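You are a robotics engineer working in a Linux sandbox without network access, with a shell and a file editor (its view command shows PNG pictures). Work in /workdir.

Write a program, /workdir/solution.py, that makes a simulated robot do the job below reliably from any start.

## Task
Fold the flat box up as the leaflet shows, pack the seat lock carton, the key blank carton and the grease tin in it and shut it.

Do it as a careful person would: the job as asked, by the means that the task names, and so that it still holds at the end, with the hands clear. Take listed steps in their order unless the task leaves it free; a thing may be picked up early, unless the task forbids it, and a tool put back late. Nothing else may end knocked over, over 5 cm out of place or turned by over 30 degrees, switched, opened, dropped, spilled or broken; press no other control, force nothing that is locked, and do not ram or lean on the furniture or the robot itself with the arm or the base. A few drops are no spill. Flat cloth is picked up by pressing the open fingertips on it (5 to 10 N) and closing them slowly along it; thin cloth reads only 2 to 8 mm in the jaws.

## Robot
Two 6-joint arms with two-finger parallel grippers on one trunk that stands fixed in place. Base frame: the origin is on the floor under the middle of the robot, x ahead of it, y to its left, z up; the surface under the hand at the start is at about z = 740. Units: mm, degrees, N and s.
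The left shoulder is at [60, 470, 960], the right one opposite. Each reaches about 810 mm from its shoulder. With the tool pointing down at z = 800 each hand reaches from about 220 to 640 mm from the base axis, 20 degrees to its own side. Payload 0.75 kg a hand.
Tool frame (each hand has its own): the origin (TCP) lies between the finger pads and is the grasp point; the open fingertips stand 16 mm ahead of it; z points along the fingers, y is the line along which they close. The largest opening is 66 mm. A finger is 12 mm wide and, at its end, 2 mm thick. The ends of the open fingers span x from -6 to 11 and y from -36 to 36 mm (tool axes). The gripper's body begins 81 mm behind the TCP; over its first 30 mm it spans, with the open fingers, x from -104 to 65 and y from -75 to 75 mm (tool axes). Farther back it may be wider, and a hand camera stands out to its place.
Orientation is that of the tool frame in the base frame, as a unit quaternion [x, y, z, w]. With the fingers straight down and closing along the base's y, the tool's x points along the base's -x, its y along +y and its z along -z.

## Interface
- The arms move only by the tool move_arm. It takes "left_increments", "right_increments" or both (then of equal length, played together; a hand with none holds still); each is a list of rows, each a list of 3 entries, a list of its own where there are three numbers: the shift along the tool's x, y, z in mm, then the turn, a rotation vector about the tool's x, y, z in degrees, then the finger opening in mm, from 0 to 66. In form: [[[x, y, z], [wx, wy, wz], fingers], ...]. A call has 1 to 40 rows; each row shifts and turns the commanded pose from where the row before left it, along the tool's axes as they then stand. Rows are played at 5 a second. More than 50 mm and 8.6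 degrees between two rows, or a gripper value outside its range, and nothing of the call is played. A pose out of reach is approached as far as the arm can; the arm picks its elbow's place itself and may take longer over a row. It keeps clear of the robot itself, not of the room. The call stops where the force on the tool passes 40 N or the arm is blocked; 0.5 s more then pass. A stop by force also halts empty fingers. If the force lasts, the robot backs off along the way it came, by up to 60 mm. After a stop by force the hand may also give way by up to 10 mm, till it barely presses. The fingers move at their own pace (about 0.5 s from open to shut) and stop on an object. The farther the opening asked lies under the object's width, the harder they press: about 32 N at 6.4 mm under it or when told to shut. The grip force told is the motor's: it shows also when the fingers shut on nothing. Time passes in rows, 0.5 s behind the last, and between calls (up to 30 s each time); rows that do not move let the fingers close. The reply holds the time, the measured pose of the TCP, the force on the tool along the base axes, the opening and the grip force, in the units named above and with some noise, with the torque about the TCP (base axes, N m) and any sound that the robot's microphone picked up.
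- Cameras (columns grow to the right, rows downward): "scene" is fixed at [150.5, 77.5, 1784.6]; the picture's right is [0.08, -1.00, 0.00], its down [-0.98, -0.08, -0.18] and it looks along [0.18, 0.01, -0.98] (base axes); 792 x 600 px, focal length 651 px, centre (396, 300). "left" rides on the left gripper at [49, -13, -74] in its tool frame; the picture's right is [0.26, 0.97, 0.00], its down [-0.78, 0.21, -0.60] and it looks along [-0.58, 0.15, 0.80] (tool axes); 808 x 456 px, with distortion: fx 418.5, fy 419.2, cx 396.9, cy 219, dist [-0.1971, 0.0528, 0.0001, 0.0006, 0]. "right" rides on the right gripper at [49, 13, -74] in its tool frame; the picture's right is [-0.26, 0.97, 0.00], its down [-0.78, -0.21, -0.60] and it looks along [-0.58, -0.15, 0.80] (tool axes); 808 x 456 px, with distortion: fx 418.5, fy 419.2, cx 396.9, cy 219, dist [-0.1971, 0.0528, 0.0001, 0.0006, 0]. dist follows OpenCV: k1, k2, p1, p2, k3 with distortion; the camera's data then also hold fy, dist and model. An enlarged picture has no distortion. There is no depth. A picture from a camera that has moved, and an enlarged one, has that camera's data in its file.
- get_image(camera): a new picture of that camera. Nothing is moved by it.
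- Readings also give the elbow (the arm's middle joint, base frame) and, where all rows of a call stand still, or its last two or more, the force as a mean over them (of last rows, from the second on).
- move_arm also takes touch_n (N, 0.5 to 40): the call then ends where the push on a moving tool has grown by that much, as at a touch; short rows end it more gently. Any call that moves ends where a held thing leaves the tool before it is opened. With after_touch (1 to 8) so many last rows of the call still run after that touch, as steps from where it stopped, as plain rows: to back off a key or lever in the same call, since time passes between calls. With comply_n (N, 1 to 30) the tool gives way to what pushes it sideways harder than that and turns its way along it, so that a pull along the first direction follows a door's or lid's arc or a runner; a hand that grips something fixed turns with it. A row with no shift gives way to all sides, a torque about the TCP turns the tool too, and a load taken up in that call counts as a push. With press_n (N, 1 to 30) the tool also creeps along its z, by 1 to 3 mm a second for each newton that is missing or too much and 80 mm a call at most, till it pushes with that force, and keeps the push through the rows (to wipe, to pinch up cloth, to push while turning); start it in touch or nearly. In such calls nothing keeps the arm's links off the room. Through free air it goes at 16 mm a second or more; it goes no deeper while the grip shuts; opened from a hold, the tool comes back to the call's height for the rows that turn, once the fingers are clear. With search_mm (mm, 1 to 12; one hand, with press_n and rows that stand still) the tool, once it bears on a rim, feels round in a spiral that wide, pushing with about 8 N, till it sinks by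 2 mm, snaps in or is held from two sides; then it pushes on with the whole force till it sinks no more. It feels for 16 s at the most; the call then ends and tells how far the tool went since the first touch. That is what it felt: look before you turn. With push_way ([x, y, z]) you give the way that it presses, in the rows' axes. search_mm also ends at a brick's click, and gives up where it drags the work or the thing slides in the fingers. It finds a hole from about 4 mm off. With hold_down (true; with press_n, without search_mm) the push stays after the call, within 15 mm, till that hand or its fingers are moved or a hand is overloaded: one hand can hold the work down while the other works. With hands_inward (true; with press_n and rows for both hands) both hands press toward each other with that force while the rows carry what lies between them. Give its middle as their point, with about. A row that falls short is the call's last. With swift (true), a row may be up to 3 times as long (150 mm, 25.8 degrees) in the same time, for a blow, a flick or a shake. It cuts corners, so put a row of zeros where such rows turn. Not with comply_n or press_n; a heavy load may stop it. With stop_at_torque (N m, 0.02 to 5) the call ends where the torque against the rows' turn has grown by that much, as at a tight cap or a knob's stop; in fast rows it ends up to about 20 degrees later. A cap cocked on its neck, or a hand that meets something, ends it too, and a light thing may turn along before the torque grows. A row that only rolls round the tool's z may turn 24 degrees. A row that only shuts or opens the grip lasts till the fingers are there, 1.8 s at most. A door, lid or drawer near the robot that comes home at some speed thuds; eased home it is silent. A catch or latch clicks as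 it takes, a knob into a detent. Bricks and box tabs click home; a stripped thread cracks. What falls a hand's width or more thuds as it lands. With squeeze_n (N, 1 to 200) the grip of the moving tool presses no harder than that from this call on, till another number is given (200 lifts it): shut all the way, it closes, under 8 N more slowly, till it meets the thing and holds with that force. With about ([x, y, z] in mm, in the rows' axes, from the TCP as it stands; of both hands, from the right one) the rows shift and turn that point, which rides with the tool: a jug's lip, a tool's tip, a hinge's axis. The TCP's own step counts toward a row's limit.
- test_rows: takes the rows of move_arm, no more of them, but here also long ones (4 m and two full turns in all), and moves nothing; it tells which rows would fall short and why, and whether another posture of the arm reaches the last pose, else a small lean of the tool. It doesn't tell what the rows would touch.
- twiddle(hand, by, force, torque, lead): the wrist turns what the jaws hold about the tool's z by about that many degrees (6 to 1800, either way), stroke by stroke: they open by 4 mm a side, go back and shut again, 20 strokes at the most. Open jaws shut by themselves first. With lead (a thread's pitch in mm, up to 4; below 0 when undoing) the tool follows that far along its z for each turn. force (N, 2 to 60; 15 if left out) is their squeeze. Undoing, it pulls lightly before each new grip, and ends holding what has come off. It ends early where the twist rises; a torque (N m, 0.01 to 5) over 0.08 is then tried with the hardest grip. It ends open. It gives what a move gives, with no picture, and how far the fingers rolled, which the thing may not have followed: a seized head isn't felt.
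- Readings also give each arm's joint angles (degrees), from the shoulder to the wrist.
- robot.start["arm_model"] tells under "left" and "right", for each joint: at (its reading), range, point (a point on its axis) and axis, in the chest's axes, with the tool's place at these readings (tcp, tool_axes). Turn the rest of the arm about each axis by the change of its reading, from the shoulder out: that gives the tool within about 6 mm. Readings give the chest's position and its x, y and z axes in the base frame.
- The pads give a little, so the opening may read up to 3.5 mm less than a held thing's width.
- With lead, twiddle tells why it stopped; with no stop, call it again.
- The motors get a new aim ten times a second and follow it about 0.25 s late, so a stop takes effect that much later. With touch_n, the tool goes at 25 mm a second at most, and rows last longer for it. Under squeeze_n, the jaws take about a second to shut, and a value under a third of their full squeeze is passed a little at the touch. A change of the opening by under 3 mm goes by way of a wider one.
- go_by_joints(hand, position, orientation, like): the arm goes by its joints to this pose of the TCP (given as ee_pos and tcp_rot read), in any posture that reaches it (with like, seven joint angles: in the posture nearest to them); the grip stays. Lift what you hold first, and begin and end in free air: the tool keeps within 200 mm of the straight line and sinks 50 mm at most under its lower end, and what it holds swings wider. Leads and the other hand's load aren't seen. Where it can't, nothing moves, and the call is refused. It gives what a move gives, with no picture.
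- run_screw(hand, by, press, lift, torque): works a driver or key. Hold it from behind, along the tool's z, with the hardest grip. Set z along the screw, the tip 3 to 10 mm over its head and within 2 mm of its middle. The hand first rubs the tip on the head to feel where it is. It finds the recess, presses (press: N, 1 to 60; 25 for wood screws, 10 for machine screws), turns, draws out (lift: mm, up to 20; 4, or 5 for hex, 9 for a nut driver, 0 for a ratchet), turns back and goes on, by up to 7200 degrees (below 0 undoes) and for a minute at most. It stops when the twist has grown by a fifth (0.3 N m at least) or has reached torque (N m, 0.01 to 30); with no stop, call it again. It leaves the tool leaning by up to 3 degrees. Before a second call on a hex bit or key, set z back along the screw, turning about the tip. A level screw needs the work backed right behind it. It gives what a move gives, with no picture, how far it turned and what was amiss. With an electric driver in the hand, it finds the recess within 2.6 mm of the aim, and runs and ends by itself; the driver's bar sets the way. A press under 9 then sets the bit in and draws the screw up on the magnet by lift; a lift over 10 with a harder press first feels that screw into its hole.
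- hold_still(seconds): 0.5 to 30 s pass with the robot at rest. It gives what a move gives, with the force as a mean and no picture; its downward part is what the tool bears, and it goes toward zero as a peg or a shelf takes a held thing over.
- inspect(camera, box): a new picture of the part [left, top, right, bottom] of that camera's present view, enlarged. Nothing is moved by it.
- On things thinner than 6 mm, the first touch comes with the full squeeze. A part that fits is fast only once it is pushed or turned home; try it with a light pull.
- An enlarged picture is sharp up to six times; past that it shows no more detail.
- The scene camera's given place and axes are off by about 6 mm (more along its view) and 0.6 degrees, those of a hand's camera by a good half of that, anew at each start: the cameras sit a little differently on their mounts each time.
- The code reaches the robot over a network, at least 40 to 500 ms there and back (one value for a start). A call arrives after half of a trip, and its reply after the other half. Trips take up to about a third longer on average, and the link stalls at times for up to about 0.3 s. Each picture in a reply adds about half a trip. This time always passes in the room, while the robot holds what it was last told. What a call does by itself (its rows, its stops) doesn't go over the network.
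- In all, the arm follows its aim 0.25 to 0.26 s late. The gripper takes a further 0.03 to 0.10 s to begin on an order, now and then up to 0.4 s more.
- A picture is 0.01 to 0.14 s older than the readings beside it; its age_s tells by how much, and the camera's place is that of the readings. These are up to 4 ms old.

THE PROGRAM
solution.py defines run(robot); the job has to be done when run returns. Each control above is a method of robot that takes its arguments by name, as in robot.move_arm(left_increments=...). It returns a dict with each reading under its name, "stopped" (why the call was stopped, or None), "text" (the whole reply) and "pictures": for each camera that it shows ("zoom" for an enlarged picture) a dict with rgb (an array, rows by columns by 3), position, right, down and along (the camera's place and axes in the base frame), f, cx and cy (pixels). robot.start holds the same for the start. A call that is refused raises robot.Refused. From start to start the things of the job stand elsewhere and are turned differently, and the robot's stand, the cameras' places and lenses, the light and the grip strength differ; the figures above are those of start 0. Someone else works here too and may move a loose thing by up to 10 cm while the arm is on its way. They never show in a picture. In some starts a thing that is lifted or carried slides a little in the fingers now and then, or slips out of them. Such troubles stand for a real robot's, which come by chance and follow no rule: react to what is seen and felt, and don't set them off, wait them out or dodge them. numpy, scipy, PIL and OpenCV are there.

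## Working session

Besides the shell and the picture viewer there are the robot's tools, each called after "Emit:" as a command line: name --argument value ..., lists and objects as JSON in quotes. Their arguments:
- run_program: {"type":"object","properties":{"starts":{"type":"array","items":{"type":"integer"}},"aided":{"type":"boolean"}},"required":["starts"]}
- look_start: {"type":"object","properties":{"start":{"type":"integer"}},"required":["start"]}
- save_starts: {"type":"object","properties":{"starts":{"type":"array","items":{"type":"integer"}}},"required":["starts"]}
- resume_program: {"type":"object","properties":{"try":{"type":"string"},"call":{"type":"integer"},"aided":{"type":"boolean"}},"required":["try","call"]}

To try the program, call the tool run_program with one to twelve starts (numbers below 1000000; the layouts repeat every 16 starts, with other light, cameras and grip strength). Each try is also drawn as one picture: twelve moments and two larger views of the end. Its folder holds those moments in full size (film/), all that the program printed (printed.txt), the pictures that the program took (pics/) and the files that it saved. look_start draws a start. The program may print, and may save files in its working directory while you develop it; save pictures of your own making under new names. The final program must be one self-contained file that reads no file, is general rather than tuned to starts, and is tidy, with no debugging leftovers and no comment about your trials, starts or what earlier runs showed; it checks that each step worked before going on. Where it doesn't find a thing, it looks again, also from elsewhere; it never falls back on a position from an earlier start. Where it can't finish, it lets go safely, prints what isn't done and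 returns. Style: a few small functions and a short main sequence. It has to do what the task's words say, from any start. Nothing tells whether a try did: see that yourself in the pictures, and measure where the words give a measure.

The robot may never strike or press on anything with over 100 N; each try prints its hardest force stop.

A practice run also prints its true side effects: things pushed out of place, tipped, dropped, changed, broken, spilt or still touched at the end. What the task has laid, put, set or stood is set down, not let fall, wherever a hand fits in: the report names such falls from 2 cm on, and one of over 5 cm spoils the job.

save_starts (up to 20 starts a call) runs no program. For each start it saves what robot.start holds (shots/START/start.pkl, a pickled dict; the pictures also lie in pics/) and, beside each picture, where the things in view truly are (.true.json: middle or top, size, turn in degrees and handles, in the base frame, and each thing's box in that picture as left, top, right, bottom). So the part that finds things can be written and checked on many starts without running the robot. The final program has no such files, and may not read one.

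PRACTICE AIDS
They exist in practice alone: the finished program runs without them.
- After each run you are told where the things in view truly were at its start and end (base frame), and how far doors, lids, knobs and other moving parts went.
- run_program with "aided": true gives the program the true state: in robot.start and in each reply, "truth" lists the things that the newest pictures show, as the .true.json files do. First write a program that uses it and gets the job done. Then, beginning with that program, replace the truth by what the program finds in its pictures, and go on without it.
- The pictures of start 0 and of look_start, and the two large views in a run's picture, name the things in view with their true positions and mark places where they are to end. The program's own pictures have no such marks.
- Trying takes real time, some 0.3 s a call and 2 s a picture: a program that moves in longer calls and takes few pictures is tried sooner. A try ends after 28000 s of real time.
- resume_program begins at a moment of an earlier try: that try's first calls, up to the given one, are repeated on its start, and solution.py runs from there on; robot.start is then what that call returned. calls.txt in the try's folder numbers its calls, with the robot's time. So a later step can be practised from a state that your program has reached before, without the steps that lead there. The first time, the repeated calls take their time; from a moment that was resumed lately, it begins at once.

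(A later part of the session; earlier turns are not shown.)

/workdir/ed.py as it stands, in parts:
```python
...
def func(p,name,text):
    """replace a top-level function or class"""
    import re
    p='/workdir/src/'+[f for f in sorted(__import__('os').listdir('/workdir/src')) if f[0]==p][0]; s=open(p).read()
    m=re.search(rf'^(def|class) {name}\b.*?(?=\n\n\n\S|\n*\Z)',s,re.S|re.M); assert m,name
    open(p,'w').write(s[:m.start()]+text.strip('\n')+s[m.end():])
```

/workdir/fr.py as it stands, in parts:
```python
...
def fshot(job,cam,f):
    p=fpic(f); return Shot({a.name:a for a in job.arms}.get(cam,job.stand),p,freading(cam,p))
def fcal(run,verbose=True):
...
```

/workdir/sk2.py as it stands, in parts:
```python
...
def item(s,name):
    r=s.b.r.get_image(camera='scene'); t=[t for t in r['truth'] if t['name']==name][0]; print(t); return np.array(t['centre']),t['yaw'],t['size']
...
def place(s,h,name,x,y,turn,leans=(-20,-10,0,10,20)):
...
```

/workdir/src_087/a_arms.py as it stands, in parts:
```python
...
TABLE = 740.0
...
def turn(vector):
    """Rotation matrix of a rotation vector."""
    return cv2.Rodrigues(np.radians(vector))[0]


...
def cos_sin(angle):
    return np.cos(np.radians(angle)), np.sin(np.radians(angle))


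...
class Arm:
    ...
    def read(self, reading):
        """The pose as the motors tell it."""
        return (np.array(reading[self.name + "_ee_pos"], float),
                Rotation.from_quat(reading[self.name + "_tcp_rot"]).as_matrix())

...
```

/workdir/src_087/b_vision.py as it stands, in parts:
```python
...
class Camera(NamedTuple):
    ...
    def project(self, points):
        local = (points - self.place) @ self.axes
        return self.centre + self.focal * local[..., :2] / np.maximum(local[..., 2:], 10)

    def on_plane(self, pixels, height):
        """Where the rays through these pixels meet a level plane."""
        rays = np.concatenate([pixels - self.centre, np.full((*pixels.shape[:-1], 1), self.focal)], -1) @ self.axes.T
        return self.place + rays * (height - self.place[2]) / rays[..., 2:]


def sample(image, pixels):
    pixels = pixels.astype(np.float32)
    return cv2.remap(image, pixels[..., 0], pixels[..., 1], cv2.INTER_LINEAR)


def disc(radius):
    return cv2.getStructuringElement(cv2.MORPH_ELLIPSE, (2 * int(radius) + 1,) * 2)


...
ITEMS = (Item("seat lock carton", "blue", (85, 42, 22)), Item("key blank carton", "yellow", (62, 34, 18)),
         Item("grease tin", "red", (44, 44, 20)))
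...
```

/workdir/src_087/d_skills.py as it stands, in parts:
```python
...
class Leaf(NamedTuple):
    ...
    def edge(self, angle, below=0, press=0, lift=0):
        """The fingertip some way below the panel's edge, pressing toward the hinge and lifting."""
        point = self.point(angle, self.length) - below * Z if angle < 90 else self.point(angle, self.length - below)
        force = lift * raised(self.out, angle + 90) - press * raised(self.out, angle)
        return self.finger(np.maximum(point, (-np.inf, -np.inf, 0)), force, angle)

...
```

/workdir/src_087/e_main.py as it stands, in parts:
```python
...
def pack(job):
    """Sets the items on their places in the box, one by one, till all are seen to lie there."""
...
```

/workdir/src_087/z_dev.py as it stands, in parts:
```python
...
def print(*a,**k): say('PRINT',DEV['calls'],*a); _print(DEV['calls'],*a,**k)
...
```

```bash
cd /workdir; cat src/a_arms.py
```

```text
"""Folds the flat box, packs the two cartons and the tin in it and shuts it.

Both arms are first calibrated on the flat blank with their hand cameras. From then on a hinged model of the
box is fitted to the pictures before and after every step, and a step is repeated until they show it done.
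Card springs back, so every crease is bent well past the angle that it is to keep.
Units are mm, degrees and N.
"""
import re
from contextlib import suppress
from itertools import product
from typing import NamedTuple

import cv2
import numpy as np
from scipy import ndimage
from scipy.optimize import least_squares
from scipy.spatial.transform import Rotation

X, Y, Z = np.eye(3)
ZERO = np.zeros(3)
TABLE = 740.0
DOWN = np.diag([-1.0, 1.0, -1.0])  # tool axes with the fingers down, closing along y
TIP = np.array([3.0, 0.0, 16.0])  # middle between the fingertips, in tool axes


class Setback(Exception):
    """A step went wrong and may be tried again."""


class Unfinished(Exception):
    """The job cannot be finished."""


def turn(vector):
    """Rotation matrix of a rotation vector."""
    return cv2.Rodrigues(np.radians(vector))[0]


def turn_vector(matrix):
    return Rotation.from_matrix(matrix).as_rotvec(degrees=True)


def cos_sin(angle):
    return np.cos(np.radians(angle)), np.sin(np.radians(angle))


def raised(direction, angle):
    """A level direction, swung upward by an angle."""
    cos, sin = cos_sin(angle)
    return cos * direction + sin * Z


def unit(vector):
    return vector / (np.linalg.norm(vector, axis=-1, keepdims=True) + 1e-9)


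# ---------------------------------------------------------------------------------------------------- arms

class Way(NamedTuple):
    """A pose of a hand, its opening, and the force that it is to exert at a point."""
    place: np.ndarray
    axes: np.ndarray
    width: float
    force: np.ndarray = ZERO
    point: np.ndarray = ZERO

    def moved(self, shift):
        return Way(self.place + shift, self.axes, self.width)

    def at_least(self, height):
        return self.moved(max(0.0, TABLE + height - self.place[2]) * Z)


def line(start, end, step=22, swing=5):
    """Evenly spaced ways that lead from one pose to another."""
    shift, spin = end.place - start.place, turn_vector(start.axes.T @ end.axes)
    count = int(np.ceil(max(1, np.linalg.norm(shift) / step, np.linalg.norm(spin) / swing)))
    return [Way(start.place + k * shift, start.axes @ turn(k * spin), end.width)
            for k in np.arange(1, count + 1) / count]


def route(start, end, height):
    """Up to a height over the table and across, till over the end pose."""
    up = start.at_least(height)
    return line(start, up) + line(up, end.at_least(height), 30, 6)


class Arm:
    """Kinematics of one arm, and the commands that make its soft joints go where they should."""
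    HINGES = (Z, Y, Y, X, Y, X)
    LINKS = np.array([(0, 0, 0), (60, 0, 300), (300, 0, 0), (0, 0, 0), (0, 0, 0), (200, 0, 0)], float)
    FLANGE = np.array([[0, 0, 1.0], [0, 1, 0], [-1, 0, 0]])
    LOW = np.array([-175, -104, 32, -175, 6, -175])
    HIGH = np.array([175, 70, 178, 175, 126, 175])
    STIFFNESS = np.radians([80, 250, 200, 50, 100, 12])  # N m per degree
    FRICTION = np.array([[.15, .82, .47, .21, .24, .2], [0, .17, .04, 0, 0, 0]])  # degrees, and per 100 mm of reach
    SAG = np.array([[0, 1.04, .46, 0, 0, 0], [0, .18, .15, 0, 0, 0]])
    DOUBT = np.repeat([2, 2, 5, .5, 3.3, .35], 3)  # of the joints' zeros, the base's pose and the camera's pose

    def __init__(self, name, reading):
        self.name = name
        self.side = 1 if name == "left" else -1
        self.shoulder = np.array([60.0, 470.0 * self.side, 960.0])
        self.error = np.zeros(18)
        self.bias, self.samples = np.zeros((2, 6))
        self.adopt(reading)

    def chain(self, joints):
        """Place and axes of the TCP, and the origin and axis of every joint."""
        place, axes, origins, hinges = self.shoulder, np.eye(3), [], []
        for angle, hinge, link in zip(joints - [0, 0, 90, 0, 0, 0], self.HINGES, self.LINKS):
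            origins.append(place)
            hinges.append(axes @ hinge)
            axes = axes @ turn(angle * hinge)
            place = place + axes @ link
        return place, axes @ self.FLANGE, np.array(origins), np.array(hinges)

    def inverse(self, place, axes):
        wrist = place - 200 * axes[:, 2] - self.shoulder
        span, upper = np.linalg.norm(wrist), np.hypot(60, 300)
        heading, rise = np.degrees([np.arctan2(wrist[1], wrist[0]), np.arcsin(wrist[2] / span)])
        cosines = (span ** 2 + 60 ** 2) / (2 * upper * span), (span ** 2 - 60 ** 2) / (600 * span)
        at_shoulder, at_wrist = np.degrees(np.arccos(np.clip(cosines, -1, 1)))
        lean, pitch = np.degrees(np.arctan2(300, 60)) - rise - at_shoulder, at_wrist - rise
        rest = (turn(heading * Z) @ turn(pitch * Y)).T @ axes @ self.FLANGE.T
        bend = np.arccos(np.clip(rest[0, 0], -1, 1))
        return np.r_[heading, lean, pitch + 90 - lean,
                     np.degrees([np.arctan2(rest[1, 0], -rest[2, 0]), bend, np.arctan2(rest[0, 1], rest[0, 2])])]

    def read(self, reading):
        """The pose as the motors tell it."""
        return (np.array(reading[self.name + "_ee_pos"], float),
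                Rotation.from_quat(reading[self.name + "_tcp_rot"]).as_matrix())

    def true_pose(self, joints, error):
        place, axes = self.chain(joints + error[:6])[:2]
        tilt = turn(error[9:12])
        return self.shoulder + error[6:9] + tilt @ (place - self.shoulder), tilt @ axes

    def measured(self, reading):
        """Where the TCP truly is."""
        return self.true_pose(self.inverse(*self.read(reading)), self.error)[0]

    def true_camera(self, told, reading, error):
        place, axes = self.read(reading)
        true_place, true_axes = self.true_pose(self.inverse(place, axes), error)
        return told._replace(place=true_place + true_axes @ (axes.T @ (told.place - place) + error[12:15]),
                             axes=true_axes @ turn(error[15:]) @ axes.T @ told.axes)

    def solve(self, way):
        """The joint readings at which the hand truly has this pose."""
        back = turn(self.error[9:12]).T
        place = self.shoulder + back @ (way.place - self.shoulder - self.error[6:9])
        return self.inverse(place, back @ way.axes) - self.error[:6]

    def margin(self, ways):
        """How far a path keeps from the joints' limits; below zero where the arm cannot follow it."""
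        joints = np.array([self.solve(way) for way in ways])
        jump = np.abs(np.diff(joints, axis=0)).max(initial=0)
        return min((joints - self.LOW).min() - 1.5, (self.HIGH - joints).min() - 1.5, 60 - jump)

    def hides(self, way, eye, points):
        """The share of some points that the arm would hide from an eye."""
        place, _, origins, _ = self.chain(self.solve(way))
        body = np.linspace(origins[[0, 2, 3]], [origins[2], origins[3], place], 8)
        gaps = np.linalg.norm(np.cross(unit(points - eye)[:, None, None], body - eye), axis=-1)
        return (gaps < (45, 40, 75)).any((1, 2)).mean()

    def aiming(self, axes, target, distance):
        """The pose at which the hand's camera sees a target from some distance, clear of the fingers."""
        sight = np.array([49, -13 * self.side, -74]) + distance * np.array([-.45, .12 * self.side, .88])
        return Way(target - axes @ sight, axes, 66)

    def adopt(self, reading):
        """Takes the arm to be commanded to where it is, as it is at the start and after a stop."""
        self.joints, self.heading, self.unsure = self.inverse(*self.read(reading)), np.zeros(6), True
        self.opening = float(np.clip(reading[self.name + "_width"], 0, 66))
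        self.commanded = self.command(Way(*self.true_pose(self.joints, self.error), self.opening))

    def command(self, way):
        """The pose to ask for: beyond the way by the joints' friction and by what they give under the force."""
        joints = self.solve(way)
        self.heading = np.clip(self.heading + (joints - self.joints) / 0.12, -1, 1)
        self.joints, self.way = joints, way
        change = way.width - self.opening
        if abs(change) > 1.8:  # a step of under 3 mm would go by way of a wider opening
            self.opening = float(np.clip(self.opening + np.sign(change) * max(3.1, abs(change)), 0, 66))
        place, _, origins, hinges = self.chain(joints)
        reach = np.array([1, (np.linalg.norm((origins[3] - origins[0])[:2]) - 450) / 100])
        levers = (place - origins + way.point - way.place) / 1000
        give = (np.cross(levers, way.force) * hinges).sum(1) / self.STIFFNESS
        return self.chain(joints + give + reach @ self.FRICTION * self.heading - reach @ self.SAG - self.bias)[:2]

    def learn(self, reading):
        """After a free move, takes up what the joints have missed their aim by."""
        miss = self.inverse(*self.read(reading)) - self.joints
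        self.unsure |= np.abs(miss).max() > 2
        turned = (np.abs(self.heading) > 0.99) & (not self.unsure)
        self.samples = self.samples + turned
        self.bias = self.bias + turned * np.maximum(0.3, 1 / (self.samples + 0.2)) * np.clip(miss, -1, 1)


def rows_for(step):
    """The rows of move_arm that take each arm to its way."""
    moves = {}
    for arm, way in step.items():
        (place, axes), arm.commanded = arm.commanded, arm.command(way)
        moves[arm] = axes.T @ (arm.commanded[0] - place), turn_vector(axes.T @ arm.commanded[1])
    count = 1 + int(max(max(np.linalg.norm(shift) / 48, np.linalg.norm(spin) / 8.3) for shift, spin in moves.values()))
    return [{arm: [(turn(-spin * k / count) @ shift / count).tolist(), (spin / count).tolist(), arm.opening]
             for arm, (shift, spin) in moves.items()} for k in range(count)]


class Rig:
    """The robot's two arms, moved by their true poses in the base frame."""

    def __init__(self, robot):
        self.robot, self.reading = robot, robot.start
        self.arms = [Arm(name, robot.start) for name in ("left", "right")]
        self.clicks = 0

    def ask(self, control, **arguments):
        """Calls one of the robot's controls, and counts the clicks that were heard."""
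        reply = control(**arguments)
        self.clicks += "".join(re.findall("heard: .*", reply["text"])).count("click")
        return reply

    def send_rows(self, rows, **options):
        """Plays rows for some arms. Tells why they were stopped; both arms are then commanded to where they are."""
        increments = {arm.name + "_increments": [row[arm] for row in rows] for arm in rows[0]}
        self.reading = self.ask(self.robot.move_arm, **increments, **options)
        stop = self.reading["stopped"] or ("out of reach" in self.reading["text"] and "out of reach")
        for arm in self.arms if stop else ():
            arm.adopt(self.reading)
        return stop

    def play(self, paths, carrying=False):
        """Moves arms along lists of ways, together. Card that lets go of a finger is no reason to give up."""
        for arm, ways in paths.items():
            if arm.margin(ways) < 0:
                raise Setback(f"out of the {arm.name} arm's reach")
        length = max(len(ways) for ways in paths.values())
        steps = [{arm: ways[min(i, len(ways) - 1)] for arm, ways in paths.items()} for i in range(length)]
        rows = [(i, row) for i, step in enumerate(steps) for row in rows_for(step)]
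        for first in range(0, len(rows), 40):
            ends = {arm: arm.way for arm in self.arms}
            stop = self.send_rows([row for _, row in rows[first:first + 40]])
            if stop and (carrying or "held thing" not in stop):
                raise Setback(stop)
            if stop:
                row = first + int(re.search(r"stopped in row (\d+)", self.reading["text"]).group(1))
                rest = steps[rows[min(row, len(rows) - 1)][0]:]
                return self.play({arm: [step.get(arm, ends[arm]) for step in rest] for arm in self.arms})

    def glide(self, paths, carrying=False):
        """Moves through free air, which also shows how the joints follow."""
        self.play(paths, carrying)
        for arm in paths:
            arm.learn(self.reading)

    def resume(self, arm):
        """Lets the arm go by its joints to its commanded pose, from which its next rows are then counted."""
        place, axes = arm.commanded
        posture = np.insert(arm.joints * [-arm.side, 1, 1, -arm.side, 1, -arm.side], 2, 0)  # as the robot counts it
        self.reading = self.ask(self.robot.go_by_joints, hand=arm.name, like=posture.tolist(),
                                position=place.tolist(), orientation=Rotation.from_matrix(axes).as_quat().tolist())
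        arm.heading, arm.unsure = np.zeros(6), False

    def go(self, arm, way, step=22):
        self.glide({arm: line(arm.way, way, step)})

    def travel(self, arm, way, height=130, carrying=False):
        """Up, across and down to a pose, slowly at the end."""
        self.glide({arm: route(arm.way, way, height)}, carrying)
        self.glide({arm: line(arm.way, way.moved(12 * Z), 20) + [way.moved(5 * Z), way]}, carrying)

    def grip(self, arm, width, squeeze=200):
        """Moves only the fingers, and tells the opening that they come to."""
        arm.way, arm.opening = arm.way._replace(width=width), width
        self.send_rows([{arm: [[0, 0, 0], [0, 0, 0], width]}], squeeze_n=squeeze)
        return self.reading[arm.name + "_width"]
```

```bash
cd /workdir; sed -n 50,68p runs/087_start215/calls.txt; cat fr.py | head -60; cat t28.py; python3 - <<'EOF'
import cv2,numpy as np
ims=[cv2.imread(f'runs/087_start215/pics/{n}.png') for n in ('072_left','076_left','093_left','107_left')]
cv2.imwrite('pics/m.png',np.vstack([np.hstack(ims[:2]),np.hstack(ims[2:])]))
EOF
```

```text
50 92.0 s get_image
51 96.8 s move_arm
52 101.0 s inspect
53 101.3 s get_image
54 101.5 s get_image
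55 106.5 s move_arm
56 108.0 s move_arm
57 108.1 s get_image
58 109.5 s move_arm
59 110.9 s move_arm
60 113.1 s move_arm
61 113.2 s get_image
62 115.5 s move_arm
63 116.8 s move_arm
64 118.0 s move_arm
65 122.2 s move_arm
66 123.1 s go_by_joints
67 124.0 s go_by_joints
68 124.2 s inspect
# replay helpers for runs of the final build (pictures + json only)
exec(open('dv.py').read())
_S=pickle.load(open('shots/0/start.pkl','rb'))
def _mount(n):
    p=_S['pictures'][n]; P=np.array(_S[n+'_ee_pos'],float); A=Rotation.from_quat(_S[n+'_tcp_rot']).as_matrix()
    C=Rotation.from_matrix(np.stack([p[k] for k in ('right','down','along')],1)).as_matrix(); return A.T@(np.array(p['position'])-P),A.T@C
MOUNT={n:_mount(n) for n in ('left','right')}
def fpics(run):
    d=sorted(glob.glob(f'runs/{run}*'),key=len)[0]; out=[]
    for f in sorted(glob.glob(d+'/pics/*.png'),key=lambda f:int(os.path.basename(f).split('_')[0])):
        n,cam=os.path.basename(f)[:-4].split('_'); out.append((int(n),cam,f))
    return out
def fpic(f):
    j=f[:-4]+'.json'; j=j if os.path.exists(j) else os.path.dirname(f)+'/000_scene.json'
    return dict(json.load(open(j)),rgb=cv2.imread(f)[...,::-1].copy())
def freading(cam,p):
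    if cam not in MOUNT: return {}
    t,R=MOUNT[cam]; A=Rotation.from_matrix(np.stack([p[k] for k in ('right','down','along')],1)).as_matrix()@R.T
    return {cam+'_ee_pos':np.array(p['position'])-A@t,cam+'_tcp_rot':Rotation.from_matrix(A).as_quat(),cam+'_width':66}
def fjob(run):
    P=fpics(run); job=Job.__new__(Job); job.stand=Stand(); rd={}
    for n,cam,f in P[:3]: rd.update(freading(cam,fpic(f)))
    job.arms=[Arm(n,rd) for n in ('left','right')]; job.scene=pinhole(fpic([f for n,c,f in P if c=='scene'][0])); job.locked=set(); job.packed=set(); job.holder=None
    return job,P[3:]
def fshot(job,cam,f):
    p=fpic(f); return Shot({a.name:a for a in job.arms}.get(cam,job.stand),p,freading(cam,p))
def fcal(run,verbose=True):
    job,P=fjob(run); it=iter(P)
    job.survey=lambda:(fshot(job,*x[1:]) for x in it); job.close_up=lambda:fshot(job,*next(it)[1:])
    find_blank(job)
    if verbose: print('blank',job.box.lid,job.box.state)
    S={}; sight(job,job.close_up(),S,(16,8,4))
    for n,cam,f in it:
        sh=fshot(job,cam,f)
        if cam=='zoom': last=(cam,f); break
        sight(job,sh,S,(16,8,4))
    for scale in (10,1,1):
        job.box=adjust(S,job.box,scale); S={s:find_edges(s,job.box,4) for s in S}
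    sh=fshot(job,*last); S[sh]=find_edges(sh,job.box,4)
    if verbose:
        print(job.box.state); print([(s.mount.name[0],len(e.chosen),int((abs(e.misses(s.camera,job.box))<1.5).sum())) for s,e in S.items()])
        for m in (job.stand,*job.arms): print(m.name,m.error.round(1))
    return job,S,list(it)
exec(open('fr.py').read())
run=sys.argv[1]; job,S,rest=fcal(run,False); print(job.box.state)
for n,cam,f in rest[-int(sys.argv[2]):]:
    if cam=='zoom': continue
    sh=fshot(job,cam,f); print(n,cam,sh.camera.place.round(),' '.join(f"{i.name[:3]}{i.place.round()}{i.yaw%180:.0f}" for i in (find_item(sh,it) for it in ITEMS) if i))
```

View /workdir/pics/m.png

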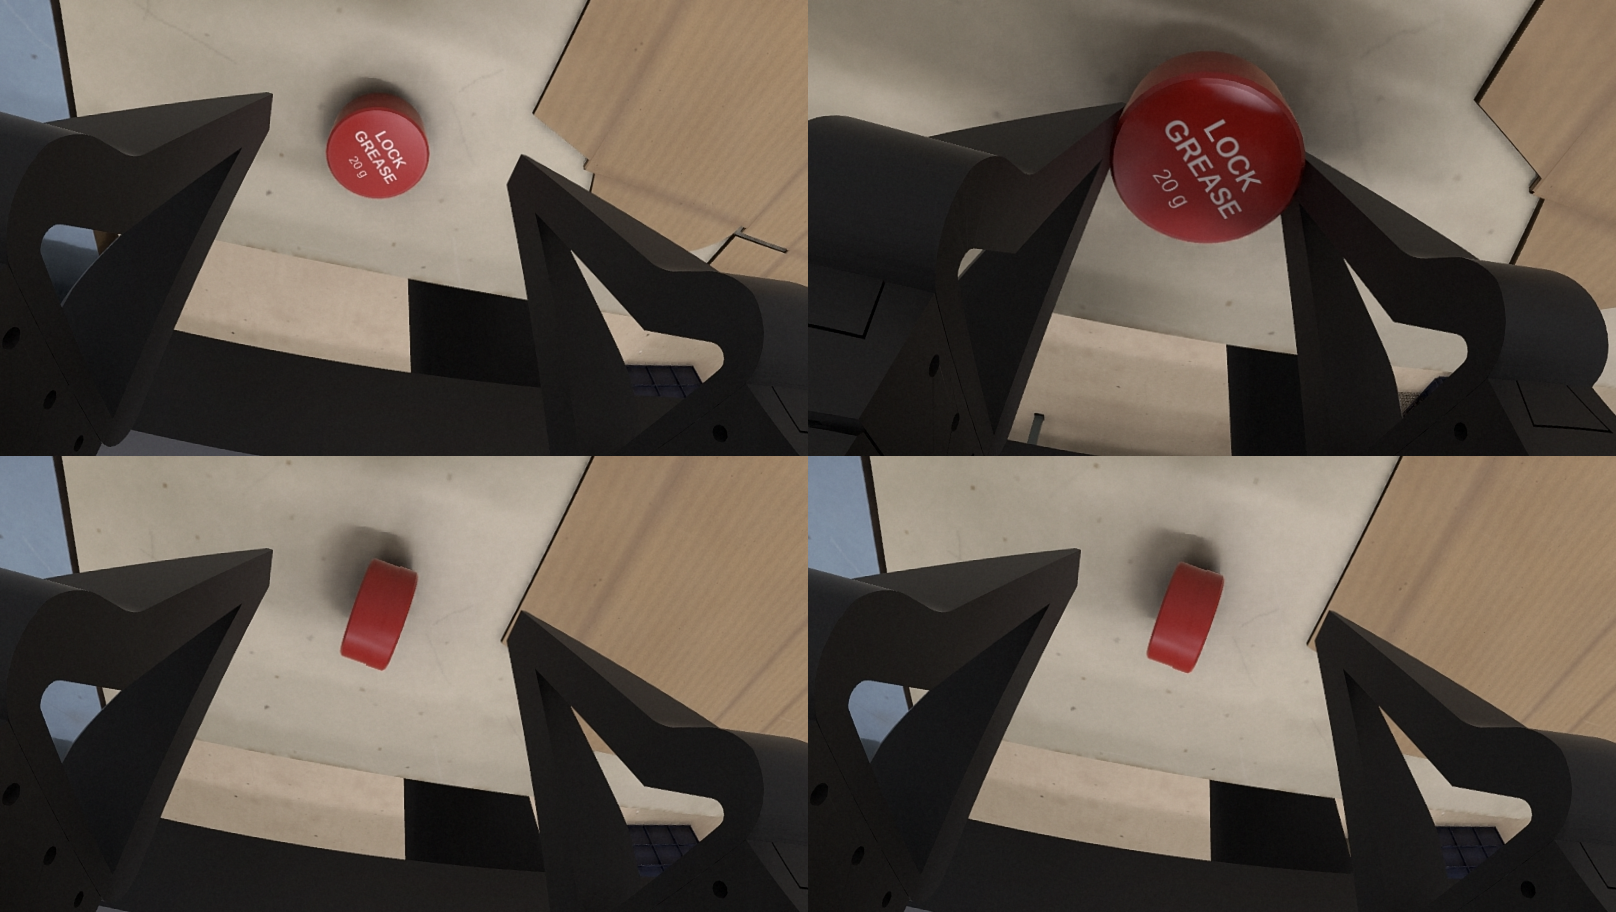

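```bash
cd /workdir; cat ed.py; cat build; cat x5.py; sed -n 1,132p src/z_dev.py | cut -c1-200
```

```text
def sub(p,*pairs):
    p='/workdir/src/'+[f for f in sorted(__import__('os').listdir('/workdir/src')) if f[0]==p][0]; s=open(p).read()
    for a,b in pairs:
        assert s.count(a)==1,(p,s.count(a),a); s=s.replace(a,b)
    open(p,'w').write(s)
def func(p,name,text):
    """replace a top-level function or class"""
    import re
    p='/workdir/src/'+[f for f in sorted(__import__('os').listdir('/workdir/src')) if f[0]==p][0]; s=open(p).read()
    m=re.search(rf'^(def|class) {name}\b.*?(?=\n\n\n\S|\n*\Z)',s,re.S|re.M); assert m,name
    open(p,'w').write(s[:m.start()]+text.strip('\n')+s[m.end():])
#!/usr/bin/env python3
"""./build final | ./build dev [peek] [stop=action[,panel]] [resume=RUN:CALL] [exp=file] [check]"""
import sys,glob,pickle,base64,os
os.chdir('/workdir'); a=dict((x.split('=',1)+[True])[:2] for x in sys.argv[1:])
s=''.join(open(f).read() for f in sorted(glob.glob('src/[a-y]_*.py')))
if 'final' not in a:
    res=None
    if 'resume' in a:
        res=[]
        for rc in a['resume'].split(','):
            run,call=rc.split(':'); d=sorted(glob.glob(f'runs/{run}*'),key=len)[0]; snaps=pickle.load(open(d+'/dev.pkl','rb'))['snaps']
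            key=max(k for k in snaps if k[0]<=int(call)); t=[float(l.split()[1]) for l in open(d+'/calls.txt') if l.split()[0]==str(key[0])][0]
            res.append((t,base64.b64encode(snaps[key]).decode())); print('resume',os.path.basename(d),key,t)
    opt=dict(peek=a.get('peek',False),stop=tuple(a['stop'].split(',')) if 'stop' in a else None)
    s+=f"\nRESUME={res!r}\nOPTIONS={opt!r}\nCHECK={'check' in a}\nOFFLINE=False\n"+open('col.py').read().split('def panel_frames')[0]+open('src/z_dev.py').read()
    if 'exp' in a: s+=open(a['exp']).read()
open(a.get('out','solution.py'),'w').write(s)

def experiment(robot):
    job=Job(robot); calibrate(job)
    for item in ITEMS:
        out=[]
        for off in (0,0,14,-14,30,-30)[:4 if item.round else 6]:
            try:
                item,=search(job,[ITEMS[[i.name for i in ITEMS].index(item.name)]]) if not out or out[-1]=='X' else (item,)
                plan=plan_transfer(job,item,[item]); arm,start,end=plan
                job.travel(arm,peering(start),job.headroom()); seen=find_item(job.shoot(arm),item)
                swing=0 if item.round else (seen.yaw-item.yaw+90)%180-90
                start=Way(start.place+seen.place-item.place,turn(swing*Z)@start.axes,start.width); item=seen
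                d=np.cross(start.axes[:,1],Z); off*=0.6 if item.round else 1
                start=start.moved(off*d); job.travel(arm,start,start.place[2]-TABLE+40)
                w=job.grip(arm,0,squeeze=15); v=job.shoot(arm)
                out.append(f"{off:.0f}:{off_centre(v,item._replace(place=item.place+off*d),d)}(w{w:.0f})")
                job.grip(arm,start.width); job.go(arm,start.moved(60*Z))
            except Exception as e:
                out+=[repr(e)[:40],'X']; job.withdraw()
        _print(item.name,' '.join(out))


# ================================================================ development wrapper
import pickle, base64, time, traceback
np.set_printoptions(precision=1, suppress=True, linewidth=220)
SHORT={'flat box':'box','flat box inner wall':'inner','flat box wall top':'top','flat box front wall':'front','flat box back wall':'back','flat box lid':'lid','flat box lid flap':'flap'}
DEV=dict(track=[],calls=0,log={},snaps={},job=None,T=None,brief=[],peek=False,stop=None)
LOG=[]
def say(*a): LOG.append(' '.join(map(str,a)))
def true_box(truth,lid):
    T={t['name']:t for t in truth}
    if 'flat box' not in T: return None
    flip=abs((T['flat box']['yaw']+180)%360-180)>90
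    names=dict(SHORT)
    for a,n in (('left','far' if flip else 'near'),('right','near' if flip else 'far')):
        for k,v in (('side','side'),('front ear','front ear'),('back ear','back ear'),('lid wing','wing')): names[f'flat box {a} {k}']=n+' '+v
    T={names.get(k,k):t for k,t in T.items()}; l=-1 if flip else 1
    P={'front':(0,-69.1),'back':(0,69.2),'far side':(81.5,0),'near side':(-81.5,0)}
    if abs(T.get('back',{}).get('now',9))<3: P['lid']=(0,116.2)
    if abs(T.get('front',{}).get('now',9))<3: P['top']=(0,-116); P['inner']=(0,-122.9)
    A=[(0,0)];Q=[T['box']['centre'][:2]]
    for k,v in P.items():
        if k in T: A.append((v[0],v[1]*l)); Q.append(T[k]['pivot'][:2])
    A=np.array(A,float)@[1,1j]; Q=np.array(Q,float)@[1,1j]
    z=((Q-Q.mean())*np.conj(A-A.mean())).sum()+3000*np.exp(1j*np.radians(T['box']['yaw']+180*flip)); z/=abs(z); c=Q.mean()-z*A.mean()
    return dict(x=c.real,y=c.imag,yaw=np.degrees(np.angle(z)),tilt=T['box'].get('tilt',0),**{k:t['now'] for k,t in T.items() if 'now' in t and k in PANELS})
def abbr(k): return ''.join(w[0] for w in k.split()).upper() if ' ' in k else k
def show(t,box=None):
    if not t: return 'no truth'
    s=f"({t['x']:.0f},{t['y']:.0f},{t['yaw']:.1f})"+(f" tilt{t['tilt']:.0f}" if t['tilt']>1 else '')
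    if box: s+=f" err({box['x']-t['x']:.1f},{box['y']-t['y']:.1f},{box['yaw']-t['yaw']:.1f})"
    return s+' '+' '.join(f"{abbr(k)}{t[k]:.0f}"+(f"/{box[k]:.0f}" if box and abs(box[k]-t[k])>2.5 else '') for k in PANELS if k in t and (abs(t[k])>1.5 or (box and box[k]>2)))
class Proxy:
    def __init__(s,robot): s.r=robot; s.start=robot.start; s.Refused=robot.Refused
    def __getattr__(s,name):
        if name.startswith('_'): raise AttributeError(name)
        def call(**kw):
            r=getattr(s.r,name)(**kw); DEV['calls']+=1; DEV['clock']=r.get('clock') or DEV.get('clock')
            if r.get('pictures'):
                DEV['log'][DEV['calls']]={k:({c:{a:b for a,b in p.items() if a!='rgb'} for c,p in v.items()} if k=='pictures' else v) for k,v in r.items()}; DEV['log'][DEV['calls']]['reading']={k:v fo
                if 'truth' in r and ('zoom' in r['pictures'] or 'scene' in r['pictures']): DEV['T']=true_box(r['truth'],1) or DEV['T']
            if name=='move_arm':
                DEV['track'].append((DEV['calls'],list(kw),DEV.get('act'),[(a.joints,a.heading,a.bias,a.inverse(*a.commanded),a.inverse(*a.read(r)),a.way.force,r[a.name+'_wrist_force'],a.unsure) for a
                for l in r['text'].split('\n'):
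                    if not l.startswith(('left_','right_','clock','chest','left joints','right joints','stops so far')) and l.strip(): say('  NOTE',DEV['calls'],l[:200])
            return r
        return call
def wrap(owner,name,before=None,after=None):
    f=getattr(owner,name) if owner else globals()[name]
    def g(*a,**k):
        if before: before(*a,**k)
        r=f(*a,**k)
        if after: after(r,*a,**k)
        return r
    g.__name__=name
    setattr(owner,name,g) if owner else globals().__setitem__(name,g)
def state(job):
    return dict(arms=[{k:(tuple(v) if k=='way' else v) for k,v in a.__dict__.items()} for a in job.arms],stand=job.stand.error,scene=(job.scene[0].shape,tuple(job.scene[1])),
                box=job.box and (job.box.lid,job.box.state),locked=job.locked,packed=set(job.packed),holder=job.holder and job.holder.name,hold_way=job.hold_way and tuple(job.hold_way),calls=DEV['call
                extra={k:v for k,v in job.__dict__.items() if k not in ('arms','stand','scene','box','locked','packed','holder','hold_way','robot','reading')})
def snap(job,tag):
    DEV['snaps'][DEV['calls'],tag]=pickle.dumps(state(job))
def restore(job,s):
    for a,d in zip(job.arms,s['arms']): a.__dict__.update(d); a.way=Way(*d['way']); a.opening=d.get('opening',a.way.width)
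    job.clicks=2*bool(s['locked'])
    job.stand.error=s['stand']; job.scene=(np.zeros(s['scene'][0],np.uint8),Camera(*s['scene'][1])); job.box=s['box'] and Box(*s['box']); job.locked=s['locked']; job.packed=set(s['packed'])
    job.holder=next((a for a in job.arms if a.name==s['holder']),None); job.hold_way=s['hold_way'] and Way(*s['hold_way']); DEV['calls']=s['calls']; job.__dict__.update(s['extra'])
_init=Job.__init__
def init(job,robot):
    if RESUME: robot.start=dict(robot.start,pictures={'scene':dict(rgb=None,f=1,cx=0,cy=0,position=[0,0,0],right=X,down=Y,along=Z)})
    _init(job,robot); DEV['job']=job
    if RESUME:
        S=[(t,pickle.loads(base64.b64decode(b))) for t,b in RESUME]
        restore(job,min(S,key=lambda ts:abs(ts[0]-robot.start['clock'])+sum(abs(d['joints']-a.joints).sum() for d,a in zip(ts[1]['arms'],job.arms)))[1])
        DEV['resumed']=DEV['calls']
        if job.locked: TRAY_FOLDS.clear(); globals()['lock']=lambda job:None
        DEV['skip']=True
Job.__init__=init
if RESUME: calibrate=lambda job:None
_room=make_room
def make_room(job,y):
    if not DEV.pop('skip',False): say('  room',DEV['calls']); _room(job,y)
_print=print
def print(*a,**k): say('PRINT',DEV['calls'],*a); _print(DEV['calls'],*a,**k)
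def looked(r,job,*a,**k):
    DEV['last']=show(DEV['T'],job.box) if DEV['T'] else show(dict(job.box.state,tilt=0)); say('  look',DEV['calls'],'hold' if job.holder else '',DEV['last'])
wrap(Job,'look',lambda job,expected=None,**k:DEV['log'].__setitem__(('look',DEV['calls']),(state(job),expected)),looked)
def begin(job,step=None):
    name=step.panel if step else 'goods'; DEV['t0']=DEV['calls']; DEV['act']=getattr(step,'action',pack).__name__; DEV['tries']=0
    if DEV["stop"] and (job.locked if DEV["stop"]==("locked",) else DEV["stop"]==(getattr(step,"action",pack).__name__,name)[:len(DEV["stop"])]): raise Unfinished("dev stop")
    say('==',DEV['calls'],getattr(step,'action',pack).__name__,name)
def done(r,job,step=None):
    if DEV['calls']>DEV['t0']:
        k=step.panel if isinstance(step,Fold) else None; T=DEV['T'] or {}
        DEV['brief'].append((f"{abbr(k)}={T.get(k,-1):.0f}/{job.box[k]:.0f}" if k else 'packed')+(f"+{T.get('inner',-1):.0f}" if k=='top' else '')+(f"x{DEV['tries']}" if DEV['tries']>1 else ''))
wrap(None,'fold',begin,done); wrap(None,'pack',begin,done)
def brought(job,y,*a): snap(job,'bring'); DEV['tries']+=1; say('  bring',DEV['calls'])
wrap(None,'bring',brought)
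def calibrated(r,job):
    say('cal',DEV['calls'],show(DEV['T'],job.box))
    for m in (job.stand,*job.arms): say(m.name,m.error)
wrap(None,'calibrate',None,calibrated)
for _n in ('slide','drag'): wrap(None,_n,lambda job,*a,_n=_n:(say('  '+_n,DEV['calls'],job.box.origin[:2],round(job.box['yaw']),*([a[0].name] if _n=='drag' else [])),DEV['brief'].append(_n)))
wrap(None,'lock',lambda job:DEV.update(act='lock'),lambda r,job:DEV['brief'].append(f"clicks{job.clicks}:{(DEV['T'] or {}).get('top',-1):.0f}+{(DEV['T'] or {}).get('inner',-1):.0f}"))
wrap(None,'transfer',lambda job,item,goals:say('  transfer',DEV['calls'],item.name,item.place,round(item.yaw),'->',[g.place for g in goals]),lambda r,job,item,goals:DEV['brief'].append(item.name[:4]))
wrap(Leaf,'meeting',lambda leaf,press:press>leaf.press and (say('  slip',DEV['calls']),DEV['brief'].append('slip')))
wrap(Job,'withdraw',lambda job:DEV['brief'].append('SETBACK@%d'%DEV['calls']))
def peek(job):
    job.send=lambda ways:None; job.close_up(); del job.send
def worked(r,job,paths,carrying=False):
    if any(np.any(w.force) for ways in paths.values() for w in ways) and DEV['peek'] and (DEV['peek'] is True or DEV.get('act') in DEV['peek']):
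        rd=job.reading; o=''
        for arm in paths:
            p=arm.true_pose(arm.inverse(*arm.read(rd)),arm.error)[0]; o+=f" {arm.name[0]} e{p-arm.way.place} F{np.round(rd[arm.name+'_wrist_force'])} w{rd[arm.name+'_width']:.0f}/{rd[arm.name+'_grip_f
        peek(job); say('     ',DEV['calls'],o,'|',show(DEV['T']))
def hands(job,paths,carrying=False):
    n=max(len(v) for v in paths.values())
    for i in range(n):
        w=[paths[a][min(i,len(paths[a])-1)] if a in paths else a.way for a in job.arms]
        if np.linalg.norm(w[0].place-w[1].place)<260:
            g=handsep(w[0][:3],w[1][:3])
            if g[0]<4: say('  NEAR',DEV['calls'],g); DEV['brief'].append(f'NEAR{g[0]:.0f}'); break
wrap(Rig,'play',hands if CHECK else None,worked)
_run=run
def run(robot):
    DEV.update(OPTIONS)
    try: globals().get('experiment',_run)(Proxy(robot))
    except Exception: traceback.print_exc(file=__import__('sys').stdout)
    finally:
        if not OFFLINE: pickle.dump(dict(log=DEV['log'],snaps=DEV['snaps'],track=DEV['track']),open('dev.pkl','wb'))
        if not OFFLINE: open('log.txt','w').write('\n'.join(LOG))
        _print('BRIEF',DEV['calls'],f'cpu{time.process_time():.0f}',DEV.get('clock'),' '.join(DEV['brief']),'|',DEV.get('last'))
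```

```bash
cd /workdir; cat > e.py <<'EOF'
from ed import *
func('b','Item','''
class Item(NamedTuple):
    """One of the things to pack. Its place lies under its middle, as low as its lowest corner."""
    name: str
    colour: str
    size: tuple
    place: np.ndarray = None
    yaw: float = 0.0
    tilt: tuple = (0, 0, 0)  # a level rotation vector

    @property
    def round(self):
        """Whether it looks round from above."""
        return self.size[0] == self.size[1]

    @property
    def on_edge(self):
        return self.size[2] > self.size[1]

    @property
    def middle(self):
        return self.corners().mean(0)

    def corners(self):
        cylinder = self.size[0] in self.size[1:]
        ring = np.transpose(cos_sin(np.arange(0, 360, 15))) if cylinder else product((-1, 1), repeat=2)
        corners = np.array([(x, face, y) if self.on_edge else (x, y, face) for x, y in ring for face in (-1, 1)])
        corners = corners * self.size / 2 @ (turn(self.tilt) @ turn(self.yaw * Z)).T
        return corners - corners[:, 2].min() * Z + self.place
''')
func('b','find_item','''
def find_item(view, item, upset=False):
    """The item as it best fits the largest patch of its colour, or None. If upset, it may be tilted or on edge."""
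    length, width, height = sorted(item.size, reverse=True)
    mask = cv2.morphologyEx(np.uint8(view.goods[item.colour]), cv2.MORPH_OPEN, disc(0.7 / view.pixel))
    mask = cv2.morphologyEx(mask, cv2.MORPH_CLOSE, disc(max(1, 7 / view.pixel)))
    patches = [hull[:, 0] for hull in map(cv2.convexHull, cv2.findContours(mask, cv2.RETR_EXTERNAL, 1)[0])]
    grounds = [np.float32(view.camera.on_plane(patch, TABLE + height / 2)[:, :2]) for patch in patches]
    areas = [cv2.contourArea(ground) * (abs(ground.mean(0) - (490, 0)) < (300, 640)).all() for ground in grounds]
    if max(areas, default=0) < 0.3 * length * width:
        return None
    patch, (middle, _, slant) = patches[np.argmax(areas)], cv2.minAreaRect(grounds[np.argmax(areas)])
    ways = np.transpose(cos_sin(np.arange(0, 360, 10)))
    hidden = sample(np.float32(view.robot), (patch[(patch @ ways.T).argmax(0)] + 3 * ways)[None])[0]

    def posed(values, size):
        return item._replace(size=size, place=values[:3], yaw=values[3], tilt=(*values[5:], 0, 0, 0)[:3])

    def beyond(values, size):
        outline = view.camera.project(posed(values, size).corners())
        return ((outline @ ways.T).max(0) - (patch @ ways.T).max(0) - values[4]) * view.pixel

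    def misses(values, size):
        """Glare and whatever lies in front take away from the patch, so it may fall short of the outline."""
        gaps = beyond(values, size)
        gaps = np.where(gaps > 0, np.arctan(gaps) * (1 - 0.6 * hidden), gaps)
        return np.r_[gaps, (values[2] - TABLE) / 3, values[4] - 0.7, values[5:] / 25]

    starts = [((length, width, height), ())]
    if upset:
        starts = [((length, height, width), ()),
                  *(((length, width, height), 30 * np.array(cos_sin(slant + side))) for side in (0, 90, 180, 270))]
    fit, size = min(((least_squares(misses, [*middle, TABLE, yaw, 0, *tilt], loss="soft_l1", args=[size]), size)
                     for size, tilt in starts for yaw in (slant, slant + 90)), key=lambda found: found[0].cost)
    gaps = beyond(fit.x, size)
    return posed(fit.x, size) if np.mean(abs(gaps) < 1 + view.pixel) > 0.55 and gaps.min() > -5 else None
''')
EOF
PYTHONPATH=. python3 e.py; head -12 dv.py | cut -c1-200
cat > t29.py <<'EOF'
exec(open('fr.py').read())
import time
run=sys.argv[1]; it=[i for i in ITEMS if i.name.startswith(sys.argv[3])][0]
job,S,rest=fcal(run,False); print(job.box.state)
f_=lambda i:i and f"{'EDGE' if i.on_edge else 'flat'} mid{i.middle.round()} z{i.place[2]:.0f} yaw{i.yaw%180:.0f} tilt{np.round(i.tilt[:2])}"
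for n,cam,f in rest[-int(sys.argv[2]):]:
    if cam=='zoom': continue
    sh=fshot(job,cam,f); t=time.time(); u=find_item(sh,it,True); print(n,cam,sh.camera.place.round(),f_(find_item(sh,it)),'|',f_(u),f'{time.time()-t:.1f}s')
EOF
python3 t29.py 087_start215 12 grease; python3 t29.py 085_start209 14 seat
```

```text
# offline helpers: load the program and a run's logged pictures
import glob,pickle,json,os,sys,time
for f in sorted(glob.glob('/workdir/src/[a-y]_*.py')): exec(compile(open(f).read(),f,'exec'))
RESUME=None;OPTIONS={};CHECK=False;OFFLINE=True
exec(open('/workdir/col.py').read().split('def panel_frames')[0])
_s=open('/workdir/src/z_dev.py').read(); exec(_s.split('class Proxy')[0]); exec('def state'+_s.split('def state')[1].split('_init=')[0])
class Run:
    def __init__(s,name):
        s.d=sorted(glob.glob(f'/workdir/runs/{name}*'),key=len)[0]; D=pickle.load(open(s.d+'/dev.pkl','rb')); s.log=D['log']; s.snaps=D['snaps']; s.D=D
        fs=sorted((f for f in glob.glob(s.d+'/pics/*.png') if not os.path.basename(f).startswith('000')),key=lambda f:int(os.path.basename(f).split('_')[0]))
        s.calls=sorted(k for k in s.log if isinstance(k,int)); s.file=dict(zip(s.calls[::-1],fs[::-1])); s.looks=sorted(k[1] for k in s.log if not isinstance(k,int) and k[0]=='look')
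    def job(s,st):
{'x': np.float64(395.3745258862946), 'y': np.float64(-155.9817627352311), 'yaw': np.float64(-2.607244120986349)}
156 scene [  50.   -2. 1783.] flat mid[361. 196. 750.] z740 yaw177 tilt[0 0] | flat mid[361. 195. 752.] z740 yaw81 tilt[5. 3.] 0.2s
157 scene [  50.   -2. 1783.] flat mid[361. 196. 750.] z740 yaw87 tilt[0 0] | flat mid[361. 195. 752.] z740 yaw88 tilt[5. 3.] 0.2s
160 left [442. 207. 917.] None | EDGE mid[357. 194. 760.] z738 yaw172 tilt[0 0] 0.2s
166 left [ 288.  361. 1004.] flat mid[362. 184. 751.] z741 yaw170 tilt[0 0] | flat mid[359. 190. 760.] z740 yaw74 tilt[ 29. -16.] 0.3s
167 right [ 286. -362. 1000.] flat mid[357. 222. 750.] z740 yaw49 tilt[0 0] | EDGE mid[359. 192. 762.] z740 yaw175 tilt[0 0] 0.2s
169 scene [  50.   -2. 1783.] flat mid[361. 196. 750.] z740 yaw87 tilt[0 0] | flat mid[361. 195. 752.] z740 yaw171 tilt[6. 1.] 0.2s
170 scene [  50.   -2. 1783.] flat mid[361. 196. 750.] z740 yaw87 tilt[0 0] | flat mid[361. 196. 752.] z740 yaw97 tilt[6. 2.] 0.2s
173 left [443. 207. 918.] None | EDGE mid[356. 195. 760.] z738 yaw173 tilt[0 0] 0.3s
179 left [ 286.  361. 1004.] flat mid[361. 184. 751.] z741 yaw80 tilt[0 0] | flat mid[358. 190. 760.] z740 yaw159 tilt[ 29. -17.] 0.2s
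180 right [ 284. -360. 1002.] flat mid[357. 223. 750.] z740 yaw95 tilt[0 0] | EDGE mid[359. 194. 762.] z740 yaw175 tilt[0 0] 0.2s
{'x': np.float64(430.99115995879976), 'y': np.float64(-125.78802400654408), 'yaw': np.float64(17.4539312123606)}
501 left [289. 361. 993.] flat mid[ 435. -399.  750.] z739 yaw63 tilt[0 0] | flat mid[ 433. -392.  752.] z739 yaw67 tilt[ 2. -1.] 0.1s
502 right [ 287. -364.  993.] None | None 0.0s
505 right [ 411. -406.  930.] flat mid[ 434. -390.  748.] z737 yaw62 tilt[0 0] | flat mid[ 434. -390.  749.] z736 yaw62 tilt[2. 3.] 0.2s
516 right [ 359. -110.  995.] None | None 0.2s
518 scene [ 226. -220. 1737.] None | flat mid[337.  34. 778.] z740 yaw5 tilt[-5. 44.] 0.2s
520 left [ 270.  283. 1104.] None | None 0.1s
521 right [ 268. -287. 1105.] None | None 0.0s
522 scene [ 226. -220. 1737.] None | flat mid[337.  34. 778.] z740 yaw5 tilt[-5. 44.] 0.2s
524 left [ 267.  466. 1104.] None | None 0.0s
525 right [ 266. -467. 1106.] None | None 0.0s
526 scene [ 226. -220. 1737.] None | flat mid[337.  34. 778.] z740 yaw5 tilt[-5. 44.] 0.2s
528 left [ 268.  115. 1105.] None | flat mid[338.  31. 777.] z739 yaw2 tilt[-2. 44.] 0.1s
529 right [ 270. -114. 1107.] None | None 0.2s
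530 scene [ 226. -220. 1737.] None | flat mid[338.  33. 778.] z740 yaw4 tilt[-6. 44.] 0.2s
```

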